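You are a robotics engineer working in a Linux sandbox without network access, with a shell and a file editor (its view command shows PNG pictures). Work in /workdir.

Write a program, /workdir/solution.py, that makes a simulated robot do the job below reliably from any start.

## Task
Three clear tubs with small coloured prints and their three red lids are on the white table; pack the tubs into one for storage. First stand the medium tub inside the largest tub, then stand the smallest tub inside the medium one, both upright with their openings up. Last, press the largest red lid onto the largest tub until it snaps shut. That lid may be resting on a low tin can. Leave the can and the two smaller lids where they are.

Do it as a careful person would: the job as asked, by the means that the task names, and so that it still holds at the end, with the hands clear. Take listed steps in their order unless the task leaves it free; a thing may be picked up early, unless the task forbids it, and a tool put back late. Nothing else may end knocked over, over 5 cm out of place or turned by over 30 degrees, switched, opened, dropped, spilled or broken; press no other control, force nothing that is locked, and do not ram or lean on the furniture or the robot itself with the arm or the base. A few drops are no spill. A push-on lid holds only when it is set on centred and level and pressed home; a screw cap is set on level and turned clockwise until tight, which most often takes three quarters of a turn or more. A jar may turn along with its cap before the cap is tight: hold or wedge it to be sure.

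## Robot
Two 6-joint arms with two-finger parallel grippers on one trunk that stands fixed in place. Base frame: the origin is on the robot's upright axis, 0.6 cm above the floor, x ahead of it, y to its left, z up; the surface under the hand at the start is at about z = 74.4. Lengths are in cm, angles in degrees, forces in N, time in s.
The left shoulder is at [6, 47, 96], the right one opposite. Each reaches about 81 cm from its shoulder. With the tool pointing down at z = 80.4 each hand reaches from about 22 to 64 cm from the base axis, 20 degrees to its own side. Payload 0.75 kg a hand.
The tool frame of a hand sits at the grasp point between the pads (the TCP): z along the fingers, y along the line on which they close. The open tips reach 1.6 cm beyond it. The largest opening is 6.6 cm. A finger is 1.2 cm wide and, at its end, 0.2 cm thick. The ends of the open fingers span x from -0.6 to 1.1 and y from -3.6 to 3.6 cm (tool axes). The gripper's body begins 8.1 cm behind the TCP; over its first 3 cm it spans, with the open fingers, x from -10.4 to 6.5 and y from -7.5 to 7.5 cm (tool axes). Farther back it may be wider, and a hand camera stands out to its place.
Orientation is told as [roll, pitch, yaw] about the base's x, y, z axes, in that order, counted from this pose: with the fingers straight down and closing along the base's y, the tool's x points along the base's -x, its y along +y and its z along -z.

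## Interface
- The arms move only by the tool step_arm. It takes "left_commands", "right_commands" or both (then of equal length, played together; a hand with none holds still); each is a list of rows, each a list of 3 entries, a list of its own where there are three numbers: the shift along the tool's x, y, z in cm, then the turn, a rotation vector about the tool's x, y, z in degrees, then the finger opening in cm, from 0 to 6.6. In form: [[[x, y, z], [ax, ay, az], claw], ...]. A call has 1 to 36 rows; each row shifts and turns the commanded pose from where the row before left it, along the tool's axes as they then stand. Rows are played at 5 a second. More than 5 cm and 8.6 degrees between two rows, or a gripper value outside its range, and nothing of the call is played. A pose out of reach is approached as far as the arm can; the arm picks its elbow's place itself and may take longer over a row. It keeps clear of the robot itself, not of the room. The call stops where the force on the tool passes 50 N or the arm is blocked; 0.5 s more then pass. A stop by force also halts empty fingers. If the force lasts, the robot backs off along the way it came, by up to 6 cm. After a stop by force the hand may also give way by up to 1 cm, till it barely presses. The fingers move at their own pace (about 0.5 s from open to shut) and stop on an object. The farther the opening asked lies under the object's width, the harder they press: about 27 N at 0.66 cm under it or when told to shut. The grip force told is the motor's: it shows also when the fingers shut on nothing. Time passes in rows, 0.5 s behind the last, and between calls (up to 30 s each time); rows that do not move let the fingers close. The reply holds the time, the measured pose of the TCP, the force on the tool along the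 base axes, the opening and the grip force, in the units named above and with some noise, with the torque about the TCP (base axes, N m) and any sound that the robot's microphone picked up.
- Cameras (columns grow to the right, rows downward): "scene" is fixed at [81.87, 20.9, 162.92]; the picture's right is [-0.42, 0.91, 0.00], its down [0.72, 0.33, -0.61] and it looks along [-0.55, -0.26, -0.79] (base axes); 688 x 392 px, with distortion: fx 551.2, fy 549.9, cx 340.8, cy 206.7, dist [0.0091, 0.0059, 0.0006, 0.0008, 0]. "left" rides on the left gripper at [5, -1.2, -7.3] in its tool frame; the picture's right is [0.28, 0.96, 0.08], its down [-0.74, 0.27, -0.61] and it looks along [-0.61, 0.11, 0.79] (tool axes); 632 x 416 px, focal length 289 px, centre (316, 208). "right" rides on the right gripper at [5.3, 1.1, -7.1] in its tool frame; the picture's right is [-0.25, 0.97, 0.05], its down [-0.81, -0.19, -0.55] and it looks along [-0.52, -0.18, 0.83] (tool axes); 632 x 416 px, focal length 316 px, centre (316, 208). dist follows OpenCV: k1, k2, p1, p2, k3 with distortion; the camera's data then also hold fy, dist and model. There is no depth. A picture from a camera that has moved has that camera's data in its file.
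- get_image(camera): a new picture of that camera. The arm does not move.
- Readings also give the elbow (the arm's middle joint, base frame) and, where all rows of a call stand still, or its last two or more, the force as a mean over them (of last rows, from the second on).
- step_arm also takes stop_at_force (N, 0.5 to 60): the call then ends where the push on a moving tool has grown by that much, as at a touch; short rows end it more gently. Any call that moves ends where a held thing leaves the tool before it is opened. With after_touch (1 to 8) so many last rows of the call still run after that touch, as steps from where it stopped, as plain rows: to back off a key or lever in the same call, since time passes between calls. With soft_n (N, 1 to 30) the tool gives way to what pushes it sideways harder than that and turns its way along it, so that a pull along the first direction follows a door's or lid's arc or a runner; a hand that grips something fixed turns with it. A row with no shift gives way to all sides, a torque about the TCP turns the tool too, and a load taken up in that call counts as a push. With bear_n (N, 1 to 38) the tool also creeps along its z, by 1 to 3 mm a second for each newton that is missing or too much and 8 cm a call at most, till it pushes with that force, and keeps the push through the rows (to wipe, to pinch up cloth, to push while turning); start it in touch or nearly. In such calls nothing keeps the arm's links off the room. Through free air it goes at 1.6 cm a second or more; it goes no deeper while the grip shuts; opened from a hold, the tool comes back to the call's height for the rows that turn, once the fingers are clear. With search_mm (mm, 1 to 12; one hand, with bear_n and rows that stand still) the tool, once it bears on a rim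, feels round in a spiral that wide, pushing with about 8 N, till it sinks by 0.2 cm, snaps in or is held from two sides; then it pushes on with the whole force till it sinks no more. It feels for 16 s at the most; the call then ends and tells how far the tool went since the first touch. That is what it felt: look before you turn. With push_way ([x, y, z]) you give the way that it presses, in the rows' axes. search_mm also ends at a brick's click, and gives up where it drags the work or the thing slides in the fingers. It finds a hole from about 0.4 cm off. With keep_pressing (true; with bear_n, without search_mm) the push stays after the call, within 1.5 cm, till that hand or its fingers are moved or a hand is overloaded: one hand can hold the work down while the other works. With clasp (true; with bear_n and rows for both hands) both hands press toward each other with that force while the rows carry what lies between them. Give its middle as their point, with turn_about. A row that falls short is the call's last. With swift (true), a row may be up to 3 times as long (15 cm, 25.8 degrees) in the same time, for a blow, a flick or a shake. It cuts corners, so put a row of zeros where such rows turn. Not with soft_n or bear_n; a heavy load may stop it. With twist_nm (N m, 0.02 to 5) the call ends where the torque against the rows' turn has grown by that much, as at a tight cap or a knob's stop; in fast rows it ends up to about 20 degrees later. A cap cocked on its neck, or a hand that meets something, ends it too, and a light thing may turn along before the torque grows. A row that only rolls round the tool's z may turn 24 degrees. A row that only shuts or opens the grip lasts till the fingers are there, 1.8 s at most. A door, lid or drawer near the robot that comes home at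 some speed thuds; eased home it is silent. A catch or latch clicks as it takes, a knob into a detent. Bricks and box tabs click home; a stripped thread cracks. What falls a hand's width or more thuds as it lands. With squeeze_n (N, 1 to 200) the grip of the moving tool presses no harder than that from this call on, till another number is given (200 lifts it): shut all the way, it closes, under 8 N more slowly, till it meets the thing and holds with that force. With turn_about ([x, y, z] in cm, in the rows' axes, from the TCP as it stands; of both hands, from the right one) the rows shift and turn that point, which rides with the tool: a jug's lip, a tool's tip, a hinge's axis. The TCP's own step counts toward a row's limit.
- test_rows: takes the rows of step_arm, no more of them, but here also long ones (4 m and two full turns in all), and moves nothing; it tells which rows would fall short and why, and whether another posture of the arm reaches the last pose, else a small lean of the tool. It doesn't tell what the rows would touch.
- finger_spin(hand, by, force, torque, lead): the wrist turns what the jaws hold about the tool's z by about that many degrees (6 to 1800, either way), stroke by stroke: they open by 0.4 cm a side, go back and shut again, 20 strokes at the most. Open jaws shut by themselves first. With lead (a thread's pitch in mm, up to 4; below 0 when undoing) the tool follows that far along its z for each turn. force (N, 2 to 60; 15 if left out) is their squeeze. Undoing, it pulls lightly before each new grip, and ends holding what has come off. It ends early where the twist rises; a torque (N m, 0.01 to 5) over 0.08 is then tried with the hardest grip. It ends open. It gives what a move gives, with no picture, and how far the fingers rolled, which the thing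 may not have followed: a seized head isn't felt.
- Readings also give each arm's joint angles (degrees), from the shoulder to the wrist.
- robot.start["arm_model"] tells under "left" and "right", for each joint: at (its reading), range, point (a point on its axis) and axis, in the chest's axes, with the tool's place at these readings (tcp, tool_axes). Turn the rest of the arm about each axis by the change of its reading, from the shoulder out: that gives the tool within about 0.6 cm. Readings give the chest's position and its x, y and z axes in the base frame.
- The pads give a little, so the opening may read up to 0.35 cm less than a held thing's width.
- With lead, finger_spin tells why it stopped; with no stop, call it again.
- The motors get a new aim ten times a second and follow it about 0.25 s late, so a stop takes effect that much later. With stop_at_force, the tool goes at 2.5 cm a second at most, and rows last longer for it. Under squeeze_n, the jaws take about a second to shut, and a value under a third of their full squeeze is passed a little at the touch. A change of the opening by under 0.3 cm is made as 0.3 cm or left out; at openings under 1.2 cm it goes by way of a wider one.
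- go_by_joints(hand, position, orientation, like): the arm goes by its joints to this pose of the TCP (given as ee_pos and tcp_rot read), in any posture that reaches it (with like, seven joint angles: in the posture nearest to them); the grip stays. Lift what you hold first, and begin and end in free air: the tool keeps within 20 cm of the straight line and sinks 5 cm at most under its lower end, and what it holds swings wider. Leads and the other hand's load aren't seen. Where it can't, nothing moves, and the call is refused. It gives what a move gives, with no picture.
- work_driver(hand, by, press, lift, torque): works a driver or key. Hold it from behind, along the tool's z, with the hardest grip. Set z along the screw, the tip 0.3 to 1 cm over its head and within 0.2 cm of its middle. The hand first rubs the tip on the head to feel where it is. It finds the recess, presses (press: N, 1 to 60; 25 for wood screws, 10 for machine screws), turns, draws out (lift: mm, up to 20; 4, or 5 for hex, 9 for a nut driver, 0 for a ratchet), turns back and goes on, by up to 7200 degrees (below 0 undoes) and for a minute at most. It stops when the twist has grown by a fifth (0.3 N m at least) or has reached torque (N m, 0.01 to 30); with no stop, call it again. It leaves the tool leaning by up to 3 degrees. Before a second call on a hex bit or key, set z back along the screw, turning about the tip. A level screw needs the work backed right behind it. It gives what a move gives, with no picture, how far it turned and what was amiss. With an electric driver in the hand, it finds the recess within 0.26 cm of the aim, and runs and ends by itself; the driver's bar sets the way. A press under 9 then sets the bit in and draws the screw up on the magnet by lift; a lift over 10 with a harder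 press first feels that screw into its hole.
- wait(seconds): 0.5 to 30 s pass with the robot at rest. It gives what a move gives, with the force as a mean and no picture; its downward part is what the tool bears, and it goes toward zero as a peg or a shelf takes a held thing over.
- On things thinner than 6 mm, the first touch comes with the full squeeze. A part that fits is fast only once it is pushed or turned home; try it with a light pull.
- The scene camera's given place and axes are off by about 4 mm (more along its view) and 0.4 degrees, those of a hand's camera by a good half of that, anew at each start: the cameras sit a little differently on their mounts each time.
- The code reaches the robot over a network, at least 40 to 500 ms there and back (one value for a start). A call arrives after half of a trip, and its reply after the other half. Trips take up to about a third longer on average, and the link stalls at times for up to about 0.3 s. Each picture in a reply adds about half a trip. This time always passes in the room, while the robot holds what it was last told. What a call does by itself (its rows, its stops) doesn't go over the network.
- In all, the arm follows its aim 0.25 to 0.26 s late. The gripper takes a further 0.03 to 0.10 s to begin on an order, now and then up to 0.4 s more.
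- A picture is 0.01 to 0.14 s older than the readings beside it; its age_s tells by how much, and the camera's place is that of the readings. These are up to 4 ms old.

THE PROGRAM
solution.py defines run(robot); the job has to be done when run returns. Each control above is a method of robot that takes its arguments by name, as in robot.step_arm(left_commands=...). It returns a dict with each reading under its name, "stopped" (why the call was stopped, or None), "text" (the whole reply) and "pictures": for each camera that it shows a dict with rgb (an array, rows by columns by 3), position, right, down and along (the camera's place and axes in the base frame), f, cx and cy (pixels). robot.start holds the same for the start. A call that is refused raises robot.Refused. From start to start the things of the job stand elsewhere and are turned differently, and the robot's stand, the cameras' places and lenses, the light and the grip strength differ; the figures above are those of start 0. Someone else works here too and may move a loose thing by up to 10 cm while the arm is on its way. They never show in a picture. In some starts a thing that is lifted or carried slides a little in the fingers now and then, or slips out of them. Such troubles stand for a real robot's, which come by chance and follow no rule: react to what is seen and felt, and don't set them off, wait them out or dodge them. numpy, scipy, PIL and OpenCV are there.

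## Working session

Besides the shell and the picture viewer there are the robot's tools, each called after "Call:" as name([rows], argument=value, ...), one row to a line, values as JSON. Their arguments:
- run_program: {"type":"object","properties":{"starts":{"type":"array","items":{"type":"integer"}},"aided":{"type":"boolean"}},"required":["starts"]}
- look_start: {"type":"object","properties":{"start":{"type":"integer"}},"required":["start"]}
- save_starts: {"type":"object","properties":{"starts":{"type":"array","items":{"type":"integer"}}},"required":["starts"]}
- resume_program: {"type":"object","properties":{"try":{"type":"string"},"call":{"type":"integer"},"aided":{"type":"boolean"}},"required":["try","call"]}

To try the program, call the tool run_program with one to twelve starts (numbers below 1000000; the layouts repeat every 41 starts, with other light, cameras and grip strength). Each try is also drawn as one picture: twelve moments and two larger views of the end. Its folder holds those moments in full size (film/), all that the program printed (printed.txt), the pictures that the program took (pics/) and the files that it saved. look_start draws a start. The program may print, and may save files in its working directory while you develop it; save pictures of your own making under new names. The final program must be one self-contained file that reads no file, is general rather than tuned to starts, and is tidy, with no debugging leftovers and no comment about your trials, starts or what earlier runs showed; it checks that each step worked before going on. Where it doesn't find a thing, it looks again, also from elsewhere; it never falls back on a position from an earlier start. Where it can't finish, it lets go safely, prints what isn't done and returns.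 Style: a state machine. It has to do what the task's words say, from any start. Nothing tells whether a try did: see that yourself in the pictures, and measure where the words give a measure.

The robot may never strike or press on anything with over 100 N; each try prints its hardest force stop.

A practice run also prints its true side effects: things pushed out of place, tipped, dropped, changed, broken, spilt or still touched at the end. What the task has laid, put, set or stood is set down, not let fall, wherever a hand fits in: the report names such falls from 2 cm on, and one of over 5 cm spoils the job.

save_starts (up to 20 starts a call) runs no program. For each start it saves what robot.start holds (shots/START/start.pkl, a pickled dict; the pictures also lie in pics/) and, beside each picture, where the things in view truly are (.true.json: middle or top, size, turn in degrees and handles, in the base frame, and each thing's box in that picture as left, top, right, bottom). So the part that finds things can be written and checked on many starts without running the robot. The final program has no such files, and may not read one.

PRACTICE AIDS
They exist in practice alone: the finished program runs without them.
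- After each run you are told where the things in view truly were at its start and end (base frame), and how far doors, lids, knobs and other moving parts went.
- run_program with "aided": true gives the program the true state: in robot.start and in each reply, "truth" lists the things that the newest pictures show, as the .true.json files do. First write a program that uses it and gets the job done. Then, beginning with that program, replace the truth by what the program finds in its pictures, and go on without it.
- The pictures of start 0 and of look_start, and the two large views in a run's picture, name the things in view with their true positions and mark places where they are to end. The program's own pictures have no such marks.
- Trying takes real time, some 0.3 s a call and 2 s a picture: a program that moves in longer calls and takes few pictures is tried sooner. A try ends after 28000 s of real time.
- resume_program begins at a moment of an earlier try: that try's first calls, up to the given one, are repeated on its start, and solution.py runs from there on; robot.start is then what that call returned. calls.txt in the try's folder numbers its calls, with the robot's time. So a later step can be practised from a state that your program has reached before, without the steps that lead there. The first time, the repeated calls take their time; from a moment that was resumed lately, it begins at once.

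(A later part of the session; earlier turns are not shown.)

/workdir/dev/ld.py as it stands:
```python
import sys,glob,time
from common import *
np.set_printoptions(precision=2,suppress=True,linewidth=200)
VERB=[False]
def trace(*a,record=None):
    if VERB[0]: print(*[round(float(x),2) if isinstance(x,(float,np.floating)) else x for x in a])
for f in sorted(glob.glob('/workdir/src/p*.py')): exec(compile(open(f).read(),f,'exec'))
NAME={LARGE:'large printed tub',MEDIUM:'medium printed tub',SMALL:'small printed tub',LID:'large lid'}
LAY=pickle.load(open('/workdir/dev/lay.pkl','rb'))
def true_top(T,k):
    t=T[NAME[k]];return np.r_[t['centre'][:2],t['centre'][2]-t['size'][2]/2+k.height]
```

```bash
cd /workdir/dev; python3 c4.py 0.75 4 019_start0:7,8 019_start8:6,7 019_start7:4,23,29,34 019_start5:8,42,54,44; grep -B9 "SETBACK [sacl]" ../runs/019_start[0578]/trace.txt | grep -E "cand|SETB|saw|lead" | cut -c12-150
```

```text
_start0/trace.txt-  saw medium tub [ 53.33 -26.9   80.1 ] [-0.64 -0.5 ] | true [53.4, -27.1] 79.8 tilt 0
_start0/trace.txt-   cand [ 0.   -0.04 -0.1 ] [-0.06  0.05] score 0.99 stray 0.12 vote 0.79
_start0/trace.txt-  saw medium tub [ 53.33 -26.94  80.  ] [-0.7  -0.45] | true [53.4, -27.1] 79.8 tilt 0
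_start0/trace.txt:SETBACK approach the medium tub is not seen where it was
_start5/trace.txt-   cand [-0.18  0.03  0.28] [-0.69  2.53] score 1.0 stray 0.66 vote 0.19
_start5/trace.txt-   cand [-0.74 -1.42  0.04] [ 0.04 -0.1 ] score 0.38 stray 0.08 vote 0.14
_start5/trace.txt-   cand [-0.73 -1.44  0.05] [ 0.05 -0.13] score 0.37 stray 0.08 vote 0.14
_start5/trace.txt-   cand [-0.82 -1.41  0.03] [ 0.04 -0.15] score 0.37 stray 0.12 vote 0.13
_start5/trace.txt-   cand [-1.87  2.08 -0.17] [0.1  0.19] score 0.27 stray 0.14 vote 0.13
_start5/trace.txt-   cand [-0.72 -1.43  0.05] [ 0.05 -0.09] score 0.32 stray 0.07 vote 0.11
_start5/trace.txt:SETBACK carry the large tub is not seen where it was
_start5/trace.txt-   cand [-0.12 -0.09  0.06] [-0.68 -0.28] score 1.0 stray 0.19 vote 0.19
_start5/trace.txt-   cand [ 1.03 -0.13  0.02] [-0.04  0.  ] score 0.48 stray 0.05 vote 0.14
_start5/trace.txt-   cand [ 1.03 -0.14  0.02] [-0.05 -0.  ] score 0.46 stray 0.06 vote 0.12
_start5/trace.txt-   cand [-0.2   0.49  0.07] [-0.14 -0.09] score 0.34 stray 0.39 vote 0.11
_start5/trace.txt-   cand [-0.04 -1.04  0.08] [ 0.01 -0.  ] score 0.18 stray 0.01 vote 0.09
_start5/trace.txt:SETBACK lay_lid the large tub is not seen where it was
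_start7/trace.txt-   cand [ 0.1  -1.13  1.26] [-1.31 -2.11] score 0.53 stray 0.67 vote 0.33
_start7/trace.txt-   cand [ 0.1  -1.13  1.27] [-1.3  -2.14] score 0.54 stray 0.67 vote 0.32
_start7/trace.txt-   cand [ 1.55 -1.28 -0.  ] [ 1.54 -1.83] score 0.45 stray 0.34 vote 0.22
_start7/trace.txt-   cand [ 1.76 -2.29 -1.52] [-0.23 -2.38] score 0.37 stray 0.71 vote 0.22
_start7/trace.txt-   cand [ 1.75 -2.28 -1.5 ] [-0.26 -2.47] score 0.38 stray 0.71 vote 0.22
_start7/trace.txt:SETBACK scout the large tub is not seen where it was
_start7/trace.txt-   cand [ 2.61  2.97 -0.68] [2.   1.43] score 0.13 stray 0.53 vote 0.07
_start7/trace.txt-   cand [-3.23  1.61  0.76] [ 1.75 -2.48] score 0.14 stray 0.63 vote 0.06
_start7/trace.txt-   cand [2.29 1.84 0.  ] [-0.91  1.5 ] score 0.12 stray 0.25 vote 0.06
_start7/trace.txt-   cand [1.1  1.85 0.07] [ 0.11 -0.36] score 0.11 stray 0.07 vote 0.06
_start7/trace.txt-   cand [ 2.31  1.84 -0.02] [-0.77  1.23] score 0.11 stray 0.21 vote 0.06
_start7/trace.txt:SETBACK approach the small tub is not seen where it was
_start8/trace.txt-  saw medium tub [ 34.39 -12.39  80.93] [3.24 1.42] | true [34.6, -11.1] 81.3 tilt 0
_start8/trace.txt-   cand [ 0.25  0.02 -0.7 ] [0.31 1.74] score 0.16 stray 0.96 vote 0.06
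_start8/trace.txt-   cand [0.36 0.03 0.05] [-0.28 -0.22] score 0.18 stray 0.13 vote 0.05
_start8/trace.txt-   cand [ 1.06 -0.03  0.31] [-3.91  0.82] score 0.12 stray 1.06 vote 0.05
_start8/trace.txt-   cand [-0.7  -1.37  0.19] [ 0.96 -0.22] score 0.1 stray 0.28 vote 0.04
_start8/trace.txt-   cand [-0.71 -0.09 -0.62] [-0.28  2.68] score 0.12 stray 1.07 vote 0.04
_start8/trace.txt:SETBACK approach the medium tub is not seen where it was
```

View /workdir/dev/t.png

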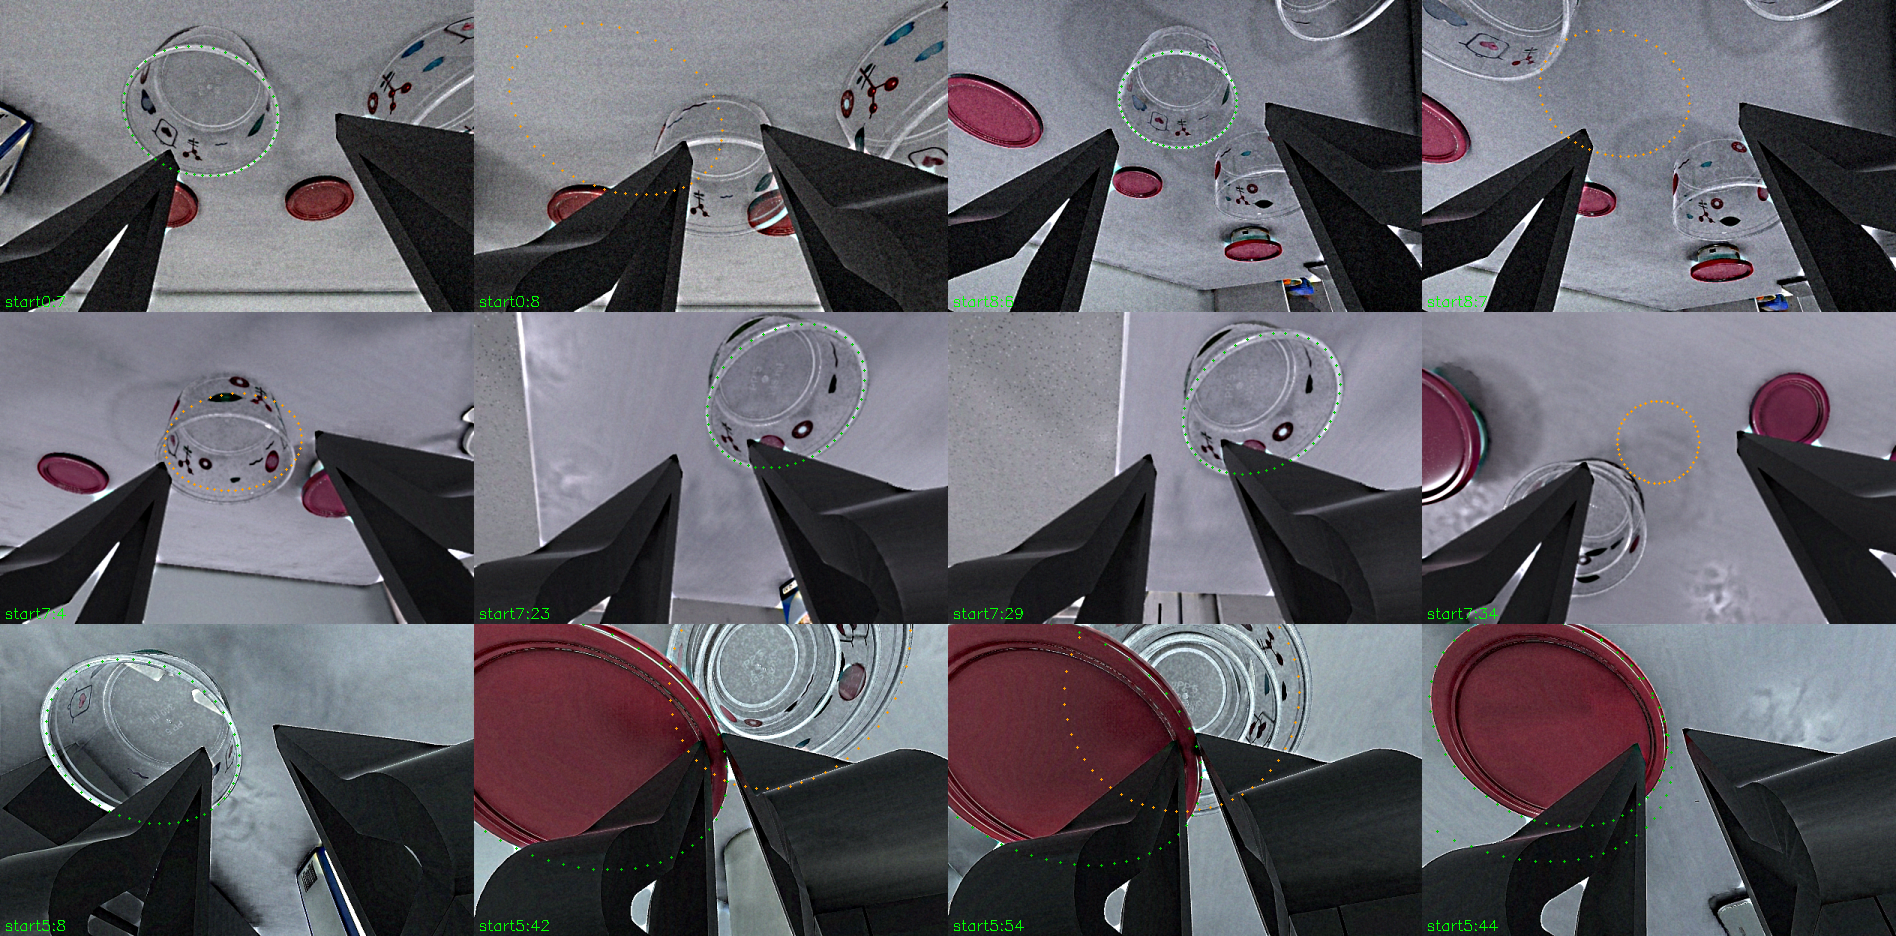

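```bash
cd /workdir; wc -l src/*.py; cat src/p1_base.py src/p2_vision.py
```

```text
  118 src/p1_base.py
  334 src/p2_vision.py
   98 src/p3_room.py
  220 src/p4_arm.py
  204 src/p5_plan.py
  394 src/p6_job.py
 1368 total
"""Nest three clear tubs and snap the largest red lid onto the largest tub.

Lengths are in cm, angles in degrees and forces in N, in the robot's base frame.
The file runs from geometry over vision, the arm and the planner to the state machine (class Job).
"""
from itertools import cycle, islice
from typing import NamedTuple

import cv2
import numpy as np
from scipy import ndimage as ndi
from scipy.optimize import least_squares
from scipy.spatial.transform import Rotation as Rot

# ------------------------------------------------------------------------------------------------
# Things and geometry
# ------------------------------------------------------------------------------------------------

UP = np.array([0.0, 0.0, 1.0])
TABLE = 75.0  # rough height at which searches begin; the hand cameras measure every working height
TALL = 25.0   # how high a bystander on the table is taken to be at the most


class Kind(NamedTuple):
    """A round thing, described by the rim on which the fingers pinch it."""
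    name: str
    radius: float   # of the rim's middle line
    height: float   # of the rim above the thing's foot
    bite: float     # how far below the rim the fingertips grip
    opening: float  # of the fingers while they come down


LARGE = Kind("large tub", 5.63, 6.7, 1.0, 3.0)
MEDIUM = Kind("medium tub", 4.68, 5.5, 0.95, 3.0)
SMALL = Kind("small tub", 3.53, 4.3, 0.95, 3.0)
LID = Kind("large lid", 5.68, 1.0, 0.5, 4.2)
TUBS = (LARGE, MEDIUM, SMALL)
FLOOR = 0.3                                            # thickness of a tub's bottom
LID_OUTLINE = ((6.05, -1.0), (6.0, -0.15), (5.85, 0))  # radius and height of the lid's edges
LID_RESTING = 0.8                                      # top of a loose, seated lid above the tub's rim


class Disc(NamedTuple):
    """Where a rim lies: its centre and the unit vector of its axis."""
    centre: np.ndarray
    axis: np.ndarray = UP

    def moved(self, shift):
        return Disc(self.centre + shift, self.axis)

    def raised(self, height):
        return self.moved(height * self.axis)


class Pose(NamedTuple):
    """Place and axes (as columns) of a tool; both may carry leading batch dimensions."""
    place: np.ndarray
    axes: np.ndarray

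    def moved(self, shift):
        return Pose(self.place + shift, self.axes)

    def backed(self, distance):
        return self.moved(-distance * self.axes[..., 2])

    def to_tool(self, disc):
        return Disc((disc.centre - self.place) @ self.axes, disc.axis @ self.axes)

    def to_base(self, disc):
        return Disc(self.place + self.axes @ disc.centre, self.axes @ disc.axis)


def norm(vectors):
    return np.linalg.norm(vectors, axis=-1)


def unit(vectors):
    return vectors / np.maximum(norm(vectors), 1e-9)[..., None]


def apart(a, b):
    """Distance between places as seen from above."""
    return norm(a[..., :2] - b[..., :2])


def angle(a, b):
    return np.degrees(np.arccos(np.clip(a @ b, -1, 1)))


def wrap(degrees):
    return (degrees + 180) % 360 - 180


def turn(order, *angles):
    return Rot.from_euler(order, np.stack(np.broadcast_arrays(*angles), -1), degrees=True).as_matrix()


def swing(a, b):
    """The smallest rotation that takes the unit vector a to b."""
    return Rot.from_rotvec(unit(np.cross(a, b)) * angle(a, b), degrees=True).as_matrix()


def spokes(count, axis=UP):
    """Unit vectors all round an axis, or round each of many."""
    a = np.arange(count)[:, None] * 2 * np.pi / count
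    u = unit(np.cross([0, 1, 0], axis))
    return np.cos(a) * u[..., None, :] + np.sin(a) * np.cross(axis, u)[..., None, :]


def span(half, step):
    n = int(round(half / step))
    return np.arange(-n, n + 1) * step


def lattice(*ranges):
    return np.stack(np.meshgrid(*ranges, indexing="ij"), -1).reshape(-1, len(ranges))


# ------------------------------------------------------------------------------------------------
# Vision
# ------------------------------------------------------------------------------------------------

class View:
    """A picture with the camera that took it."""

    def __init__(self, picture, shift=0.0):
        self.rgb = np.ascontiguousarray(picture["rgb"], np.uint8)
        self.eye = np.array(picture["position"], float) + shift
        self.axes = Rot.from_matrix(np.array([picture[k] for k in ("right", "down", "along")]).T).as_matrix()
        self.focal = np.array([picture["f"], picture.get("fy", picture["f"])], float)
        self.middle = np.array([picture["cx"], picture["cy"]], float)
        self.distortion = np.array(picture.get("dist", np.zeros(5)), float)

    def project(self, points):
        local = (points - self.eye) @ self.axes
        flat = local[..., :2] / np.maximum(local[..., 2:], 1e-3)
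        if self.distortion.any():
            k1, k2, p1, p2, k3 = self.distortion
            x, y = np.clip(flat[..., 0], -1.2, 1.2), np.clip(flat[..., 1], -1.2, 1.2)
            rr = np.minimum(x * x + y * y, 1.5)
            flat = flat * (1 + rr * (k1 + rr * (k2 + rr * k3)))[..., None] + np.stack(
                [2 * p1 * x * y + p2 * (rr + 2 * x * x), 2 * p2 * x * y + p1 * (rr + 2 * y * y)], -1)
        return flat * self.focal + self.middle

    def rays(self, pixels):
        flat = ((pixels - self.middle) / self.focal).reshape(-1, 1, 2)
        flat = cv2.undistortPoints(flat, np.eye(3), self.distortion)[:, 0]
        return np.c_[flat, np.ones(len(flat))] @ self.axes.T

    def hits(self, rays, disc):
        """Where rays meet the plane of a disc, counted from its centre."""
        depth = ((disc.centre - self.eye) @ disc.axis) / np.minimum(rays @ disc.axis, -1e-3)
        return self.eye + rays * depth[:, None] - disc.centre

    def read(self, image, points):
        return sample(image, self.project(points))


class Lead(NamedTuple):
    """A place at which a picture from afar suggests a thing."""
    score: float
    kind: Kind
    centre: np.ndarray


def sample(image, pixels):
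    """Image values at fractional pixels; zero outside the picture."""
    rows = np.clip(pixels, -9, 9999).astype(np.float32).reshape(-1, pixels.shape[-2], 2)
    parts = [cv2.remap(image, rows[i:i + 30000], None, cv2.INTER_LINEAR) for i in range(0, len(rows), 30000)]
    return np.concatenate(parts).reshape(pixels.shape[:-1] + image.shape[2:])


def blur(image, sigma):
    return cv2.GaussianBlur(image.astype(np.float32), (0, 0), sigma)


def grow(mask, size):
    return cv2.dilate(mask.astype(np.uint8), np.ones((size, size))) > 0


def across(tangents):
    return unit(tangents)[..., ::-1] * [-1, 1]


def camera_shift(view, pose):
    """How far a hand's camera sits from its given place (tool axes), by the outline of the open fingers."""
    edges = (([0.745, 3.565, 1.6], [-0.205, -0.42, 1], -np.linspace(0.25, 2.2, 8)),
             ([0.745, 3.3, 1.6], [-0.96, 0, 0], np.linspace(0.2, 0.8, 6)),
             ([-0.215, 3.3, 1.6], [-0.357, 0.098, -1], np.linspace(0.25, 2.2, 8)))
    points = np.concatenate([start + np.outer(steps, way) for start, way, steps in edges])
    ways = np.concatenate([np.tile(way, (len(steps), 1)) for _, way, steps in edges])
    points = pose.place + np.r_[points, points * [1, -1, 1]] @ pose.axes.T
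    ways = np.r_[ways, ways * [-1, 1, -1]] @ pose.axes.T
    light = blur(view.rgb.max(2), 1.0)
    out = across(view.project(points + 0.01 * ways) - view.project(points))
    shifts = lattice(span(0.7, 0.07), span(0.7, 0.07), span(1.2, 0.15)) @ view.axes.T
    pixels = view.project(points - shifts[:, None])
    contrast = np.log((sample(light, pixels + 3 * out) + 5) / (sample(light, pixels - 3 * out) + 5))
    shift = shifts[np.clip(contrast, -0.5, 0.5).mean(1).argmax()]
    line = view.project(points - shift)[:, None] + span(4, 0.1)[:, None] * out[:, None]
    rise = sample(light, line + 0.7 * out[:, None]) - sample(light, line - 0.7 * out[:, None])
    found = line[np.arange(len(line)), rise.argmax(1)]
    fit = least_squares(lambda s: ((view.project(points - s) - found) * out).sum(1), shift,
                        loss="soft_l1", f_scale=0.5)
    trace('camera shift', fit.x @ pose.axes, np.median(abs(fit.fun)))
    return fit.x @ pose.axes if np.median(abs(fit.fun)) < 0.8 else np.zeros(3)


class Leeway(NamedTuple):
    """How far a thing may be from where it is expected: sideways, in height and in tilt."""
    reach: float
    depth: float
    tilt: float


class RimFinder:
    """Finds a tub's rim in a close view, as a thin bright ring."""
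    LEAST_ARC = 120  # that should be in sight

    def __init__(self, view, kind, guess):
        self.view, self.guess = view, guess
        self.scale = view.focal[0] / norm(guess.centre - view.eye)  # pixels per cm
        self.edges = np.array([[kind.radius, 0.0]])
        light = blur(view.rgb[..., 1], 1.5)
        self.light = (light > 0.5 * np.percentile(light, 88)).astype(np.float32)
        self.prepare()

    def prepare(self):
        grey = np.log(self.view.rgb.mean(2) + 20)
        self.clear = cv2.erode(self.light, np.ones((9, 9)), borderValue=0)
        self.images = blur(grey, max(0.8, 0.09 * self.scale)), blur(grey, max(0.7, 0.05 * self.scale))

    def outline(self, centres, axes, ways):
        return centres + ways * self.edges[0, 0]

    def evidence(self, points, ways, fine):
        """How strongly the picture shows the outline at these points (1 is plain), and whether they are in sight."""
        flank = max(0.3, 2.5 / self.scale)
        pixels = [self.view.project(points + k * flank * ways) for k in (-1, 0, 1)]
        inner, crest, outer = (sample(self.images[fine], p) for p in pixels)
        seen = sample(self.clear, pixels[0]) * sample(self.clear, pixels[2])
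        return (2 * crest - inner - outer - 0.6 * abs(inner - outer)) * seen / 0.04, seen

    def votes(self, centres, axes):
        ways = spokes(48, axes)
        return np.tanh(self.evidence(self.outline(centres[:, None], axes[:, None], ways), ways, 0)[0]).clip(-0.2, 1).mean(1)

    def fit(self, rays, weights, start, leeway, pivot):
        """The disc whose edges the rays graze, drawn to the guess's height at the pivot and to its axis."""
        def disc_of(x):
            return Disc(x[:3], unit(np.r_[x[3:], 1]))

        def misses(x):
            return np.min([norm(self.view.hits(rays, disc_of(x).raised(h))) - r for r, h in self.edges], 0)

        def residuals(x):
            miss = weights * misses(x) / 0.04
            return np.r_[0.55 * np.sign(miss) * np.sqrt(np.log1p(miss ** 2)),
                         (x[:3] - pivot) @ disc_of(x).axis / (0.4 * leeway.depth),
                         (x[3:] - self.guess.axis[:2] / self.guess.axis[2]) / np.radians(0.5 * leeway.tilt)]

        x = least_squares(residuals, np.r_[start.centre, start.axis[:2] / start.axis[2]], x_scale=[1, 1, 1, 0.2, 0.2],
                          ftol=1e-4).x
        return disc_of(x), abs(misses(x))

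    def refine(self, disc, leeway, pivot):
        """The share of the outline in sight that the picture bears out, and the disc fitted to it."""
        for half in (0.45, 0.3, 0.2, 0.15):
            ways, steps = spokes(180, disc.axis)[:, None], span(half, 0.015)
            points = self.outline(*disc, ways) + steps[:, None] * ways
            strength, seen = self.evidence(points, ways, 1)
            strength = ndi.gaussian_filter1d(np.clip(strength, -1, 10), 2, axis=0, mode="wrap")
            best, strength, seen = strength.argmax(1), strength.max(1), seen[:, len(steps) // 2] > 0.9
            good = (best > 0) & (best < len(steps) - 1) & (strength > 0.1) & (seen | (half > 0.25))
            if good.sum() < 18:
                return 0.0, disc
            weights = np.sqrt(np.clip(strength[good], 0, 1))
            disc, misses = self.fit(points[good, best[good]] - self.view.eye, weights, disc, leeway, pivot)
        return weights[misses < 0.06].sum() / max(seen.sum(), self.LEAST_ARC / 2), disc

    def find(self, centres, axes, leeway, pivot):
        """The disc that the best of these candidates lead to, or None."""
        parts = np.array_split(np.arange(len(centres)), len(centres) // 4000 + 1)
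        votes = np.concatenate([self.votes(centres[part], axes[part]) for part in parts])
        found, least = [], 0.6 * votes.max()
        while len(found) < 5 and votes.max() > max(least, 0.03):
            best = votes.argmax()
            score, disc = self.refine(Disc(centres[best], axes[best]), leeway, pivot)
            stray = np.hypot((disc.centre - pivot) @ disc.axis / leeway.depth, angle(disc.axis, self.guess.axis) / leeway.tilt)
            found.append((score - 0.1 * stray ** 2, disc))
            trace('   cand', disc.centre - self.guess.centre, np.degrees(disc.axis - self.guess.axis)[:2], 'score', score, 'stray', stray, 'vote', votes[best])
            votes[norm(centres - centres[best]) < 0.6] = 0
            if found[-1][0] > 0.88:
                break
        score, disc = max(found, key=lambda f: f[0], default=(0, None))
        trace('   found', score, record=('score', score))
        return disc if score > 0.5 else None


class LidFinder(RimFinder):
    """Finds the large lid in a close view, as a step from red to something light."""
    LEAST_ARC = 70

    def prepare(self):
        redness, red = redness_of(self.view)
        self.edges = np.array(LID_OUTLINE)
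        red = ~grow(~grow(red, 13), 13)  # closed over glints
        self.clear = cv2.erode(self.light * ~red, np.ones((3, 3)), borderValue=0)
        self.reddish = grow(red, int(0.5 * self.scale) + 1).astype(np.float32)
        green = self.view.rgb[..., 1]
        self.images = (blur(self.reddish * (1 - self.clear), 0.1 * self.scale),
                       blur(redness - green, 0.03 * self.scale) / (0.25 * np.percentile(green, 88)))

    def outline(self, centres, axes, ways):
        wall_in_sight = ((self.view.eye - centres) * ways).sum(-1) > self.edges[0, 0] + 0.5
        edge = np.where(wall_in_sight[..., None], self.edges[0], self.edges[1])
        return centres + ways * edge[..., :1] + axes * edge[..., 1:]

    def evidence(self, points, ways, fine):
        flank = 0.06 if fine else 0.2
        inner, outer = (sample(self.images[fine], self.view.project(points + k * ways)) for k in (-flank, flank))
        seen = (sample(self.clear, self.view.project(points + 0.35 * ways))
                * sample(self.reddish, self.view.project(points - 0.3 * ways)))
        return (inner - outer) * seen, seen


def finder(view, kind, guess):
    return (LidFinder if kind is LID else RimFinder)(view, kind, guess)


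def see(view, kind, guess, leeway):
    """The disc of a thing that lies near the guess, or None."""
    sight = (guess.centre - view.eye) / abs(guess.centre - view.eye)[2]
    steps = lattice(span(leeway.reach, 0.15), span(leeway.reach, 0.15), span(leeway.depth, min(0.4, leeway.depth / 2)))
    centres = guess.centre + steps * [1, 1, 0] + steps[:, 2:] * sight
    return finder(view, kind, guess).find(centres, np.broadcast_to(guess.axis, centres.shape), leeway, guess.centre)


def see_held(view, kind, guess, pinch):
    """The disc of a thing that may have turned a little about the point at which it is pinched, or None."""
    leeway = Leeway(0.0, 0.5 * kind.bite, 4.0 if kind is LID else 8.0)
    tilts = span(1.5 * leeway.tilt, 1.5)
    turns = Rot.from_rotvec(lattice(tilts, tilts, span(12, 1.0)), degrees=True)
    return finder(view, kind, guess).find(pinch + turns.apply(guess.centre - pinch), turns.apply(guess.axis), leeway, pinch)


def redness_of(view):
    """How much redder than the picture's light parts each pixel is, and a mask of the plainly red ones."""
    image = blur(view.rgb, 1.0)
    light = image[image[..., 1] >= np.percentile(image[..., 1], 85)]
    redness = image[..., 0] - image[..., 1] * np.median((light[:, 0] + 1) / (light[:, 1] + 1))
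    return redness, ((redness > 0.14 * (image[..., 0] + image[..., 1] + 10)) & (redness > 15)).astype(np.uint8)


def convex(mask):
    """The mask with each patch filled out to its convex hull."""
    filled = np.zeros_like(mask)
    for contour in cv2.findContours(mask, cv2.RETR_EXTERNAL, cv2.CHAIN_APPROX_SIMPLE)[0]:
        cv2.fillConvexPoly(filled, cv2.convexHull(contour), 1)
    return filled


def red_outlines(view, least_area):
    """For each red patch, the rays along those parts of its outline that lie against something light."""
    redness, red = redness_of(view)
    green = blur(view.rgb[..., 1], 1.0)
    steps = span(4, 0.25) - 0.5
    for contour in cv2.findContours(convex(red), cv2.RETR_EXTERNAL, cv2.CHAIN_APPROX_NONE)[0]:
        if cv2.contourArea(contour) < least_area:
            continue
        line = ndi.gaussian_filter1d(contour[:, 0].astype(float), 2, axis=0, mode="wrap")
        out = across(np.roll(line, -2, 0) - np.roll(line, 2, 0))
        out *= np.sign(((line - line.mean(0)) * out).sum())
        profile = sample(redness, line[:, None] + steps[:, None] * out[:, None])
        fall = profile[:, 0] - profile[:, -1]
        offset = steps[0] + 0.25 * ((profile - profile[:, -1:]).sum(1) / np.maximum(fall, 1) - 0.5)
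        good = (sample(green, line + 5 * out) > 0.45 * np.percentile(green, 90)) & (abs(offset) < 3) & (fall > 12)
        if good.sum() > 20:
            yield view.rays((line + offset[:, None] * out)[good])


def fit_circle(points):
    """Centre, radius and typical miss of the circle through points that lie in a nearly level plane."""
    weights = np.ones(len(points))
    for _ in range(6):
        terms = np.c_[2 * points[:, :2], np.ones(len(points))]
        x, y, rest = np.linalg.lstsq(terms * weights[:, None], norm(points[:, :2]) ** 2 * weights, rcond=None)[0]
        centre, radius = np.array([x, y, 0]), np.sqrt(max(rest + x * x + y * y, 1e-6))
        misses = abs(apart(points, centre) - radius)
        weights = 1 / (1 + (misses / (2 * np.median(misses) + 0.03)) ** 2)
    return centre, radius, np.median(misses)


def lid_leads(view):
    """Red discs of about the large lid's size."""
    plane = Disc((TABLE + 3.5) * UP)
    for rays in red_outlines(view, 150):
        centre, radius, miss = fit_circle(view.hits(rays, plane))
        yield Lead(1.6 - 0.9 * abs(radius - 6.35) - 1.5 * miss, LID, plane.centre + centre)


def tub_leads(view, table=None):
    """Places where a ring of small dark prints lies under a thin bright rim, on a plain light ground."""
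    smooth, ground = blur(view.rgb, 0.9), cv2.medianBlur(view.rgb, 15).astype(np.float32)
    white = np.median(ground[ground.mean(2) >= np.percentile(ground.mean(2), 60)], 0)
    tone = (ground / white).mean(2)
    plain = ((tone > 0.42) & (np.ptp(ground / white, axis=2) < 0.2 * tone)).astype(np.float32)
    dip = (1 - smooth / (ground + 1)).max(2)
    _, labels, boxes, _ = cv2.connectedComponentsWithStats(((dip > 0.1) | (plain == 0)).astype(np.uint8))
    bulky = boxes[:, 2:4].max(1) > 28
    bulky[labels[(smooth / white).max(2) < 0.42]] = True
    bulky[0] = False
    prints = np.clip((dip - 0.035) / 0.12, 0, 1) * ~grow(bulky[labels], 7)
    smear = blur(prints, 1.0)
    grey = blur(np.log(view.rgb.mean(2) + 20), 0.6)
    beside = np.maximum(grey, np.log(blur(cv2.medianBlur(view.rgb, 9).mean(2), 1.0) + 20) - 0.02)
    grain = max(np.median(abs(grey - blur(grey, 2))[plain > 0]), 1e-3)
    feet = lattice(np.arange(0.0, 85), np.arange(-125.0, 125), [TABLE])[:, None]
    area = grow(plain, 15) & (table is None or grow(table.outline, 41))
    feet = feet[view.read(area.astype(np.float32), feet + 2 * UP)[:, 0] > 0]
    if not len(feet):
        return
    ring, nudges = spokes(32), lattice(span(0.4, 0.2), span(0.4, 0.2), [0])
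    behind = np.clip(0.5 + 2.5 * ((feet - view.eye) / abs(feet - view.eye)[..., 2:])[:, 0] @ ring.T, 0, 1)

    def all_round(values):
        return np.sqrt(values.reshape(len(values), 4, -1).mean(2)).mean(1)

    for kind in TUBS:
        radius, rise = kind.radius, kind.height * UP
        on_wall = all_round(np.mean([view.read(smear, feet + ring * radius * (0.895 + 0.08 * t) + rise * t)
                                     for t in (0.4, 0.6)], 0))
        around = view.project(feet + ring * (radius + 1.27) + rise * behind[..., None])
        off_wall = all_round(sample(smear, around))
        best = np.argsort(0.7 * off_wall - on_wall)[:800]
        inside = view.project(feet[best] + ring * radius * 0.6 + rise / 2)
        tint = np.log((np.median(sample(smooth, around[best]), 1) + 10) / (np.median(sample(smooth, inside), 1) + 10))
        centres = feet[best] + nudges + rise
        rim = view.project(centres[:, :, None] + spokes(64) * (radius + 0.07))
        out = 2 * across(np.roll(rim, 1, 2) - np.roll(rim, -1, 2))
        a, b = (sample(grey, rim) - sample(beside, rim + side * out) for side in (1, -1))
        crest = (np.tanh((a + b - 0.5 * abs(a - b)) / (8 * grain)) * sample(plain, rim) * (abs(a - b) < 0.25)).mean(2)
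        pick = np.arange(len(best)), crest.argmax(1)
        scores = (crest[pick] - 0.39 * np.median(crest, 1) + on_wall[best] - 0.84 * off_wall[best]
                  - 0.12 * np.sqrt(sample(prints, rim[pick]).mean(1)) + 0.3 * sample(plain, inside).mean(1)
                  - 0.37 * np.minimum(abs(tint.mean(1)), 0.3) - np.minimum(np.ptp(tint, axis=1), 0.1))
        for _ in range(6):
            centre = centres[pick][scores.argmax()]
            yield Lead(scores.max(), kind, centre)
            scores[apart(centres[pick], centre) < 4] = -9
```

```bash
cd /workdir; cat src/p3_room.py src/p4_arm.py
```

```text
# ------------------------------------------------------------------------------------------------
# The room
# ------------------------------------------------------------------------------------------------

class Ground(NamedTuple):
    """Masks of a picture: the table's outline, what is low or bare, and what is too dark to tell."""
    outline: np.ndarray
    low: np.ndarray
    dark: np.ndarray


def find_ground(view):
    """Grow the table from around the red lids over everything that is smooth and light; None without a lid."""
    image = blur(view.rgb, 1.5) + 8
    light = np.log(image.mean(2))
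    tint = np.dstack([np.log(image[..., 2] / image[..., :2].mean(2)), np.log(image[..., 0] / image[..., 1])])
    red = cv2.morphologyEx(convex(redness_of(view)[1]), cv2.MORPH_OPEN, np.ones((9, 9)))
    bright = light > np.percentile(light, 85) - 0.8
    edges = ((ndi.gaussian_gradient_magnitude(light, 1.0) > 0.02)
             | (ndi.gaussian_gradient_magnitude(tint[..., 0], 2.0) > 0.005))
    labels, count = ndi.label(~grow(edges | ~bright, 5))
    votes = np.bincount(labels[grow(red, 61) & ~grow(red, 21)], minlength=count + 1)
    votes[0] = 0
    if votes.max() < 100:
        return None
    colour = np.median(tint[labels == votes.argmax()], 0)
    table = np.isin(labels, [i for i in np.flatnonzero(votes > 0.15 * votes.max())
                             if norm(np.median(tint[labels == i], 0) - colour) < 0.025])
    weight = blur(table, 20)[..., None] + 1e-3
    expected = (blur(tint * table[..., None], 20) + 1e-3 * colour) / weight
    unlike = norm(blur(tint - expected, 1.0))
    outline = np.zeros(light.shape, np.uint8)
    cv2.fillConvexPoly(outline, cv2.convexHull(cv2.findNonZero(grow(table, 9).astype(np.uint8))), 1)
    dark = grow(~grow(bright | (unlike > 0.25), 5), 11)
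    foreign = grow(~grow((unlike < 0.028) | table | dark | grow(red, 15), 7), 7)
    foreign = ~grow(~grow(foreign, 15), 15) & ~table
    return Ground(outline > 0, ~foreign & ~dark, dark)


class Room:
    """What the arms have to keep clear of: the robot's own platform, and whatever stands tall on the table."""
    CELL = 1.5
    CORNER = np.array([-30.0, -141.0, TABLE])
    SHAPE = (92, 189, 32)
    PLATFORM = np.array([[-25.0, -61.0, 70.0], [17.5, 60.5, 83.5]])

    def __init__(self):
        self.cells = self.CORNER + self.CELL * np.moveaxis(np.indices(self.SHAPE), 0, -1)
        self.bare = np.zeros(self.SHAPE[:2], bool)
        self.covered = np.zeros(self.SHAPE[:2], bool)
        self.possible = self.cells[..., 2] <= TABLE + TALL
        self.to_solid = self.to_unseen = np.full(self.SHAPE, 99.0)

    def carve(self, view, ground):
        """Things stand on the table, so a column is empty from the lowest cell up that shows bare table."""
        outline, low, dark = (view.read(mask.astype(np.float32), self.cells) > 0.5 for mask in ground)
        empty = np.logical_or.accumulate(outline & low, axis=2)
        self.possible &= ~empty
        self.bare |= empty[..., 0]
        self.covered |= (outline & ~low & ~dark)[..., 0]

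    def measure(self, places):
        """Work out the distances to what is tall, which the things of the job are not."""
        tall = self.possible & self.possible[..., 6:7]
        for kind, disc in places.items():
            tall &= apart(self.cells, disc.centre) > kind.radius + 2
        self.to_solid, self.to_unseen = (
            ndi.distance_transform_edt(~cells, self.CELL) if cells.any() else np.full(self.SHAPE, 99.0)
            for cells in (tall & self.covered[..., None], tall))

    def look_up(self, field, points):
        index = np.moveaxis((points - self.CORNER) / self.CELL, -1, 0)
        return ndi.map_coordinates(field, index[:field.ndim], order=1, mode="nearest")

    def to_platform(self, points):
        return norm(points - np.clip(points, *self.PLATFORM))

    def crowding(self, points, radii):
        """A cost that grows as a set of balls (last axis) nears anything tall, unseen or of the robot."""
        solid, unseen, platform = ((distance - radii).min(-1) for distance in (
            self.look_up(self.to_solid, points), self.look_up(self.to_unseen, points), self.to_platform(points)))
        return (shortfall(solid, 8, 3) + 0.5 * np.minimum(shortfall(unseen, 3, 5), 1.5)
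                + shortfall(platform, 4, 2) + np.where(platform < 0.5, np.inf, 0))

    def free_spots(self, radius, taken):
        """Places on the bare table with room for a thing of this radius."""
        spots = self.cells[::2, ::2, 0].reshape(-1, 3)
        good = self.look_up(ndi.distance_transform_edt(self.bare, self.CELL), spots) > radius + 3
        for centre in taken:
            good &= apart(spots, centre) > radius + 11
        return spots[good]


def shortfall(value, wanted, scale):
    """A cost of zero from the wanted value up, and of one at a scale below it."""
    return (np.maximum(wanted - value, 0) / scale) ** 2


# ------------------------------------------------------------------------------------------------
# The arms
# ------------------------------------------------------------------------------------------------

UPPER_ARM, FOREARM, WRIST, ELBOW_OFFSET = 30.6, 30.0, 19.98, 11.3
DOWN = np.diag([-1.0, 1.0, -1.0])  # tool axes at zero roll, pitch and yaw
FLANGE = turn("zy", 0, -90) @ DOWN
JOINT_RANGE = np.array([[-170, -70, 25, -110, 16, -172], [170, 68, 165, 110, 124, 172]])
COMPLIANCE = np.array([0.33, 0.33, 0.2, 0.45, 0.45, 0.45])  # degrees per N m
FINGERS_OPEN, SQUEEZE = 6.6, 18.0
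HAND_BALLS = np.array([  # x, y, z in tool axes, and radius
    [0.3, 0, 0.5, 1.3], [0.3, 0, -2, 2.4], [0, 0, -5.5, 3.8], [0, 5.5, -9.8, 2.5], [0, -5.5, -9.8, 2.5],
    [-7.6, 0, -10, 3.2], [-3, 0, -11.5, 3.5], [4, 0, -9.7, 2.8], [0, 0, -15, 4], [0, 0, -20, 4]])


class Setback(Exception):
    """A step did not work out as planned."""


class Arm:
    """Kinematics of one arm.

    A station gives a pose as the wrist's bearing, distance and height from the shoulder, the tool's roll and
    pitch, and its yaw against that bearing. Straight lines between stations keep a held thing level.
    """

    def __init__(self, shoulder):
        self.shoulder = shoulder

    def station_of(self, pose):
        x, y, z = np.moveaxis(pose.backed(WRIST).place - self.shoulder, -1, 0)
        roll, pitch, yaw = Rot.from_matrix(pose.axes @ DOWN).as_euler("xyz", degrees=True).T
        bearing = np.degrees(np.arctan2(y, x))
        return np.stack([bearing, np.hypot(x, y), z, roll, pitch, wrap(yaw - bearing)], -1)

    @staticmethod
    def joints_at(station):
        bearing, out, up, roll, pitch, yaw = station.T
        reach, rise = np.hypot(out, up), np.degrees(np.arctan2(up, out))
        upper, fore = (rise + side * np.degrees(np.arccos(np.clip((a * a + reach ** 2 - b * b) / (2 * a * reach), -1, 1)))
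                       for side, a, b in ((1, UPPER_ARM, FOREARM), (-1, FOREARM, UPPER_ARM)))
        wrist = Rot.from_matrix(turn("zy", 0, fore) @ turn("xyz", roll, pitch, yaw) @ DOWN @ FLANGE.T)
        arm = np.stack([bearing, 90 - ELBOW_OFFSET - upper, upper - fore + ELBOW_OFFSET], -1)
        return np.concatenate([arm, wrist.as_euler("XYX", degrees=True)], -1)

    def elbow_at(self, joints):
        return self.shoulder + UPPER_ARM * turn("ZY", joints[..., 0], joints[..., 1] + ELBOW_OFFSET - 90)[..., 0]

    def pose_at(self, joints):
        fore = turn("ZY", joints[..., 0], joints[..., 1] + joints[..., 2] - 90)
        axes = fore @ turn("XYX", *joints.T[3:]) @ FLANGE
        return Pose(self.elbow_at(joints) + FOREARM * fore[..., 0] + WRIST * axes[..., 2], axes)

    def balls_at(self, joints, load):
        """Balls that cover the hand, its load (balls in tool axes) and the arm's links, for rows of joints."""
        pose, elbow, balls = self.pose_at(joints), self.elbow_at(joints), np.r_[HAND_BALLS, load]
        links = [elbow + (end - elbow) * share for end, shares in (
            (pose.backed(WRIST).place, np.arange(0, 1, 0.15)), (self.shoulder, (0.2, 0.4))) for share in shares]
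        points = np.concatenate([pose.place[:, None] + balls[:, :3] @ pose.axes.swapaxes(1, 2), np.stack(links, 1)], 1)
        return points, np.r_[balls[:, 3], np.full(len(links), 3.5)]


def joint_margin(joints):
    return np.minimum(joints - JOINT_RANGE[0], JOINT_RANGE[1] - joints).min(-1)


def stride(a, b):
    """How many rows a straight move between two stations takes at full pace."""
    bearing, out, up, roll, pitch, yaw = b - a
    shift = norm([np.radians(bearing) * (max(a[1], b[1]) + 5), out, up])
    return max(shift / 2.5, norm([roll, pitch]) / 4, abs(yaw) / 7, abs(yaw + bearing) / 7)


def sweep(stations, pace=1.0):
    """The stations of every row on the way through the given ones, the first included."""
    legs = [np.linspace(a, b, int(stride(a, b) / pace) + 2)[1:] for a, b in zip(stations, stations[1:])]
    return np.concatenate([[stations[0]], *legs])


class Link:
    """The robot, with its latest readings."""

    def __init__(self, robot):
        self.robot = robot
        self.reply = robot.start
        self.snaps = 0  # heard so far

    def call(self, control, **arguments):
        self.reply = getattr(self.robot, control)(**arguments)
        self.snaps += "snap" in self.reply["text"]
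        return self.reply

    def picture(self, camera):
        return self.robot.get_image(camera=camera)["pictures"][camera]


class Hand(Arm):
    """One arm in motion. Its soft joints trail their command, so each is led by the lag that it has shown."""

    def __init__(self, link, side):
        start = link.robot.start
        super().__init__(np.add(start["chest position"], start["arm_model"][side]["point"][1]))
        self.link, self.side = link, side
        self.camera_shift = camera_shift(View(start["pictures"][side]), self.pose)
        self.opening = FINGERS_OPEN
        self.lags = np.array([[-0.18, -2.7, -0.7, -0.1, -0.3, -0.2], [0.18, -0.1, 0.1, 0.1, 0.25, 0.2]])
        self.command = self.joints
        self.anchored = False  # whether the command is known exactly

    def reading(self, name):
        return np.array(self.link.reply[f"{self.side}_{name}"], float)

    @property
    def pose(self):
        return Pose(self.reading("ee_pos"), turn("xyz", *self.reading("tcp_rot")) @ DOWN)

    @property
    def station(self):
        return self.station_of(self.pose)

    @property
    def joints(self):
        return self.joints_at(self.station)

    def view(self):
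        return View(self.link.picture(self.side), self.pose.axes @ self.camera_shift)

    def anchor(self):
        """Rise a little by an absolute move, after which the commanded pose is known exactly."""
        pose = self.pose.moved(2 * UP)
        try:
            self.link.call("go_by_joints", hand=self.side, position=pose.place.tolist(),
                           orientation=self.reading("tcp_rot").tolist(), like=self.reading("joint angles").tolist())
        except self.link.robot.Refused:
            pose = self.pose
        self.command, self.anchored = self.joints_at(self.station_of(pose)), True

    @staticmethod
    def lag_scale(joints):
        """The shoulder's lag grows with the arm's overhang; the other joints' lags stay as they are."""
        overhang = (UPPER_ARM * np.sin(np.radians(joints[..., 1] + ELBOW_OFFSET))
                    + FOREARM * np.sin(np.radians(joints[..., 1] + joints[..., 2])))
        return np.where(np.arange(6) == 1, overhang[..., None] / 55, 1.0)

    def rows_through(self, commands, longest=4.5, widest=8.0):
        """Rows from the present command through the given ones, cut into pieces that the robot accepts."""
        chain = [self.command]
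        for joints in commands:
            a, b = self.pose_at(chain[-1]), self.pose_at(joints)
            swivel = np.degrees(Rot.from_matrix(a.axes.T @ b.axes).magnitude())
            pieces = int(max(norm(b.place - a.place) / longest, swivel / widest)) + 1
            chain += list(np.linspace(chain[-1], joints, pieces + 1)[1:])
        places, axes = self.pose_at(np.array(chain))
        shifts = np.einsum("nij,ni->nj", axes[:-1], np.diff(places, axis=0))
        turns = Rot.from_matrix(axes[:-1].swapaxes(1, 2) @ axes[1:]).as_rotvec(degrees=True)
        return [[s.tolist(), t.tolist(), float(self.opening)] for s, t in zip(shifts.round(6), turns.round(6))]

    def accepts(self, stations):
        """Whether the robot itself finds a way through these stations in reach and clear of its body."""
        rows = self.rows_through(self.joints_at(sweep([self.station, *stations], 4.0))[1:], 99, 180)
        try:
            return "short" not in self.link.robot.test_rows(**{f"{self.side}_commands": rows})["text"]
        except self.link.robot.Refused:
            return True

    def play(self, commands, **options):
        rows = self.rows_through(commands)
        for first in range(0, len(rows), 36):
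            reply = self.link.call("step_arm", **options, **{f"{self.side}_commands": rows[first:first + 36]})
            if reply["stopped"]:
                self.command, self.anchored = self.joints, False
                raise Setback(f"the {self.side} arm {reply['stopped']}")
            if "out of reach" in reply["text"]:
                self.anchor()
                raise Setback(f"the {self.side} arm fell short of its way")
        self.command = commands[-1]

    def follow(self, stations, pace=1.0, touching=False):
        """Move through stations. Unless the hand may be touching something, the lags are learned anew."""
        path = self.joints_at(sweep([self.station, *stations], pace))
        if joint_margin(path[-1]) < 0:
            raise Setback(f"a pose is beyond the {self.side} arm")
        way = np.clip(np.diff(path, axis=0) / 0.05, -1, 1)
        lead = (self.lags.mean(0) + way * np.diff(self.lags, axis=0) / 2) * self.lag_scale(path[1:])
        self.play([*(path[1:] + lead), path[-1] + lead[-1]])
        trace('  move', self.side, self.pose.place, 'err', self.pose.place - self.pose_at(path[-1]).place, 'lag', self.command - self.joints, 'way', way[-1].round(), 'F', self.reading('contact_force'), 'w', self.reading('width'), 'j4 %.0f' % path[-1, 2], record=('lag', path[-2], path[-1], self.command, self.joints, touching))
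        if self.anchored and not touching:
            lag = (self.command - self.joints) / self.lag_scale(path[-1])
            self.lags += 0.5 * np.clip(lag - self.lags, -0.8, 0.8) * (way[-1] == [[-1], [1]])

    def glide(self, pose, pace=0.6, touching=False):
        self.follow([self.station_of(pose)], pace, touching)

    def settle(self, pose, tolerance, tries=4):
        """Go to a pose, and again until the readings are within the tolerance of it."""
        for _ in range(tries):
            self.glide(pose)
            if norm(self.pose.place - pose.place) < tolerance:
                break

    def relax(self):
        """Command the pose that the arm is in, so that it no longer pushes."""
        self.play([self.joints + self.lags.mean(0) * self.lag_scale(self.joints)])

    def wriggle(self):
        """Roll to and fro about the fingers."""
        self.play([self.command + [0, 0, 0, 0, 0, roll] for roll in (6, -1, -7, 0, 7, 0, -6, 0)])

    def yielding(self, force):
        """How far the commands have to lie beyond the joints for the tool to push down with this force."""
        joints = self.joints
        levers = np.degrees(self.pose_at(joints - np.eye(6) / 2).place - self.pose_at(joints + np.eye(6) / 2).place)
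        return COMPLIANCE * force * levers[:, 2] / 100

    def grip(self, opening):
        self.opening = opening
        self.play([self.command] * 3, squeeze_n=SQUEEZE)
        trace('  grip', opening, self.pose.place, 'w', self.reading('width'), self.reading('gripper_force'))
```

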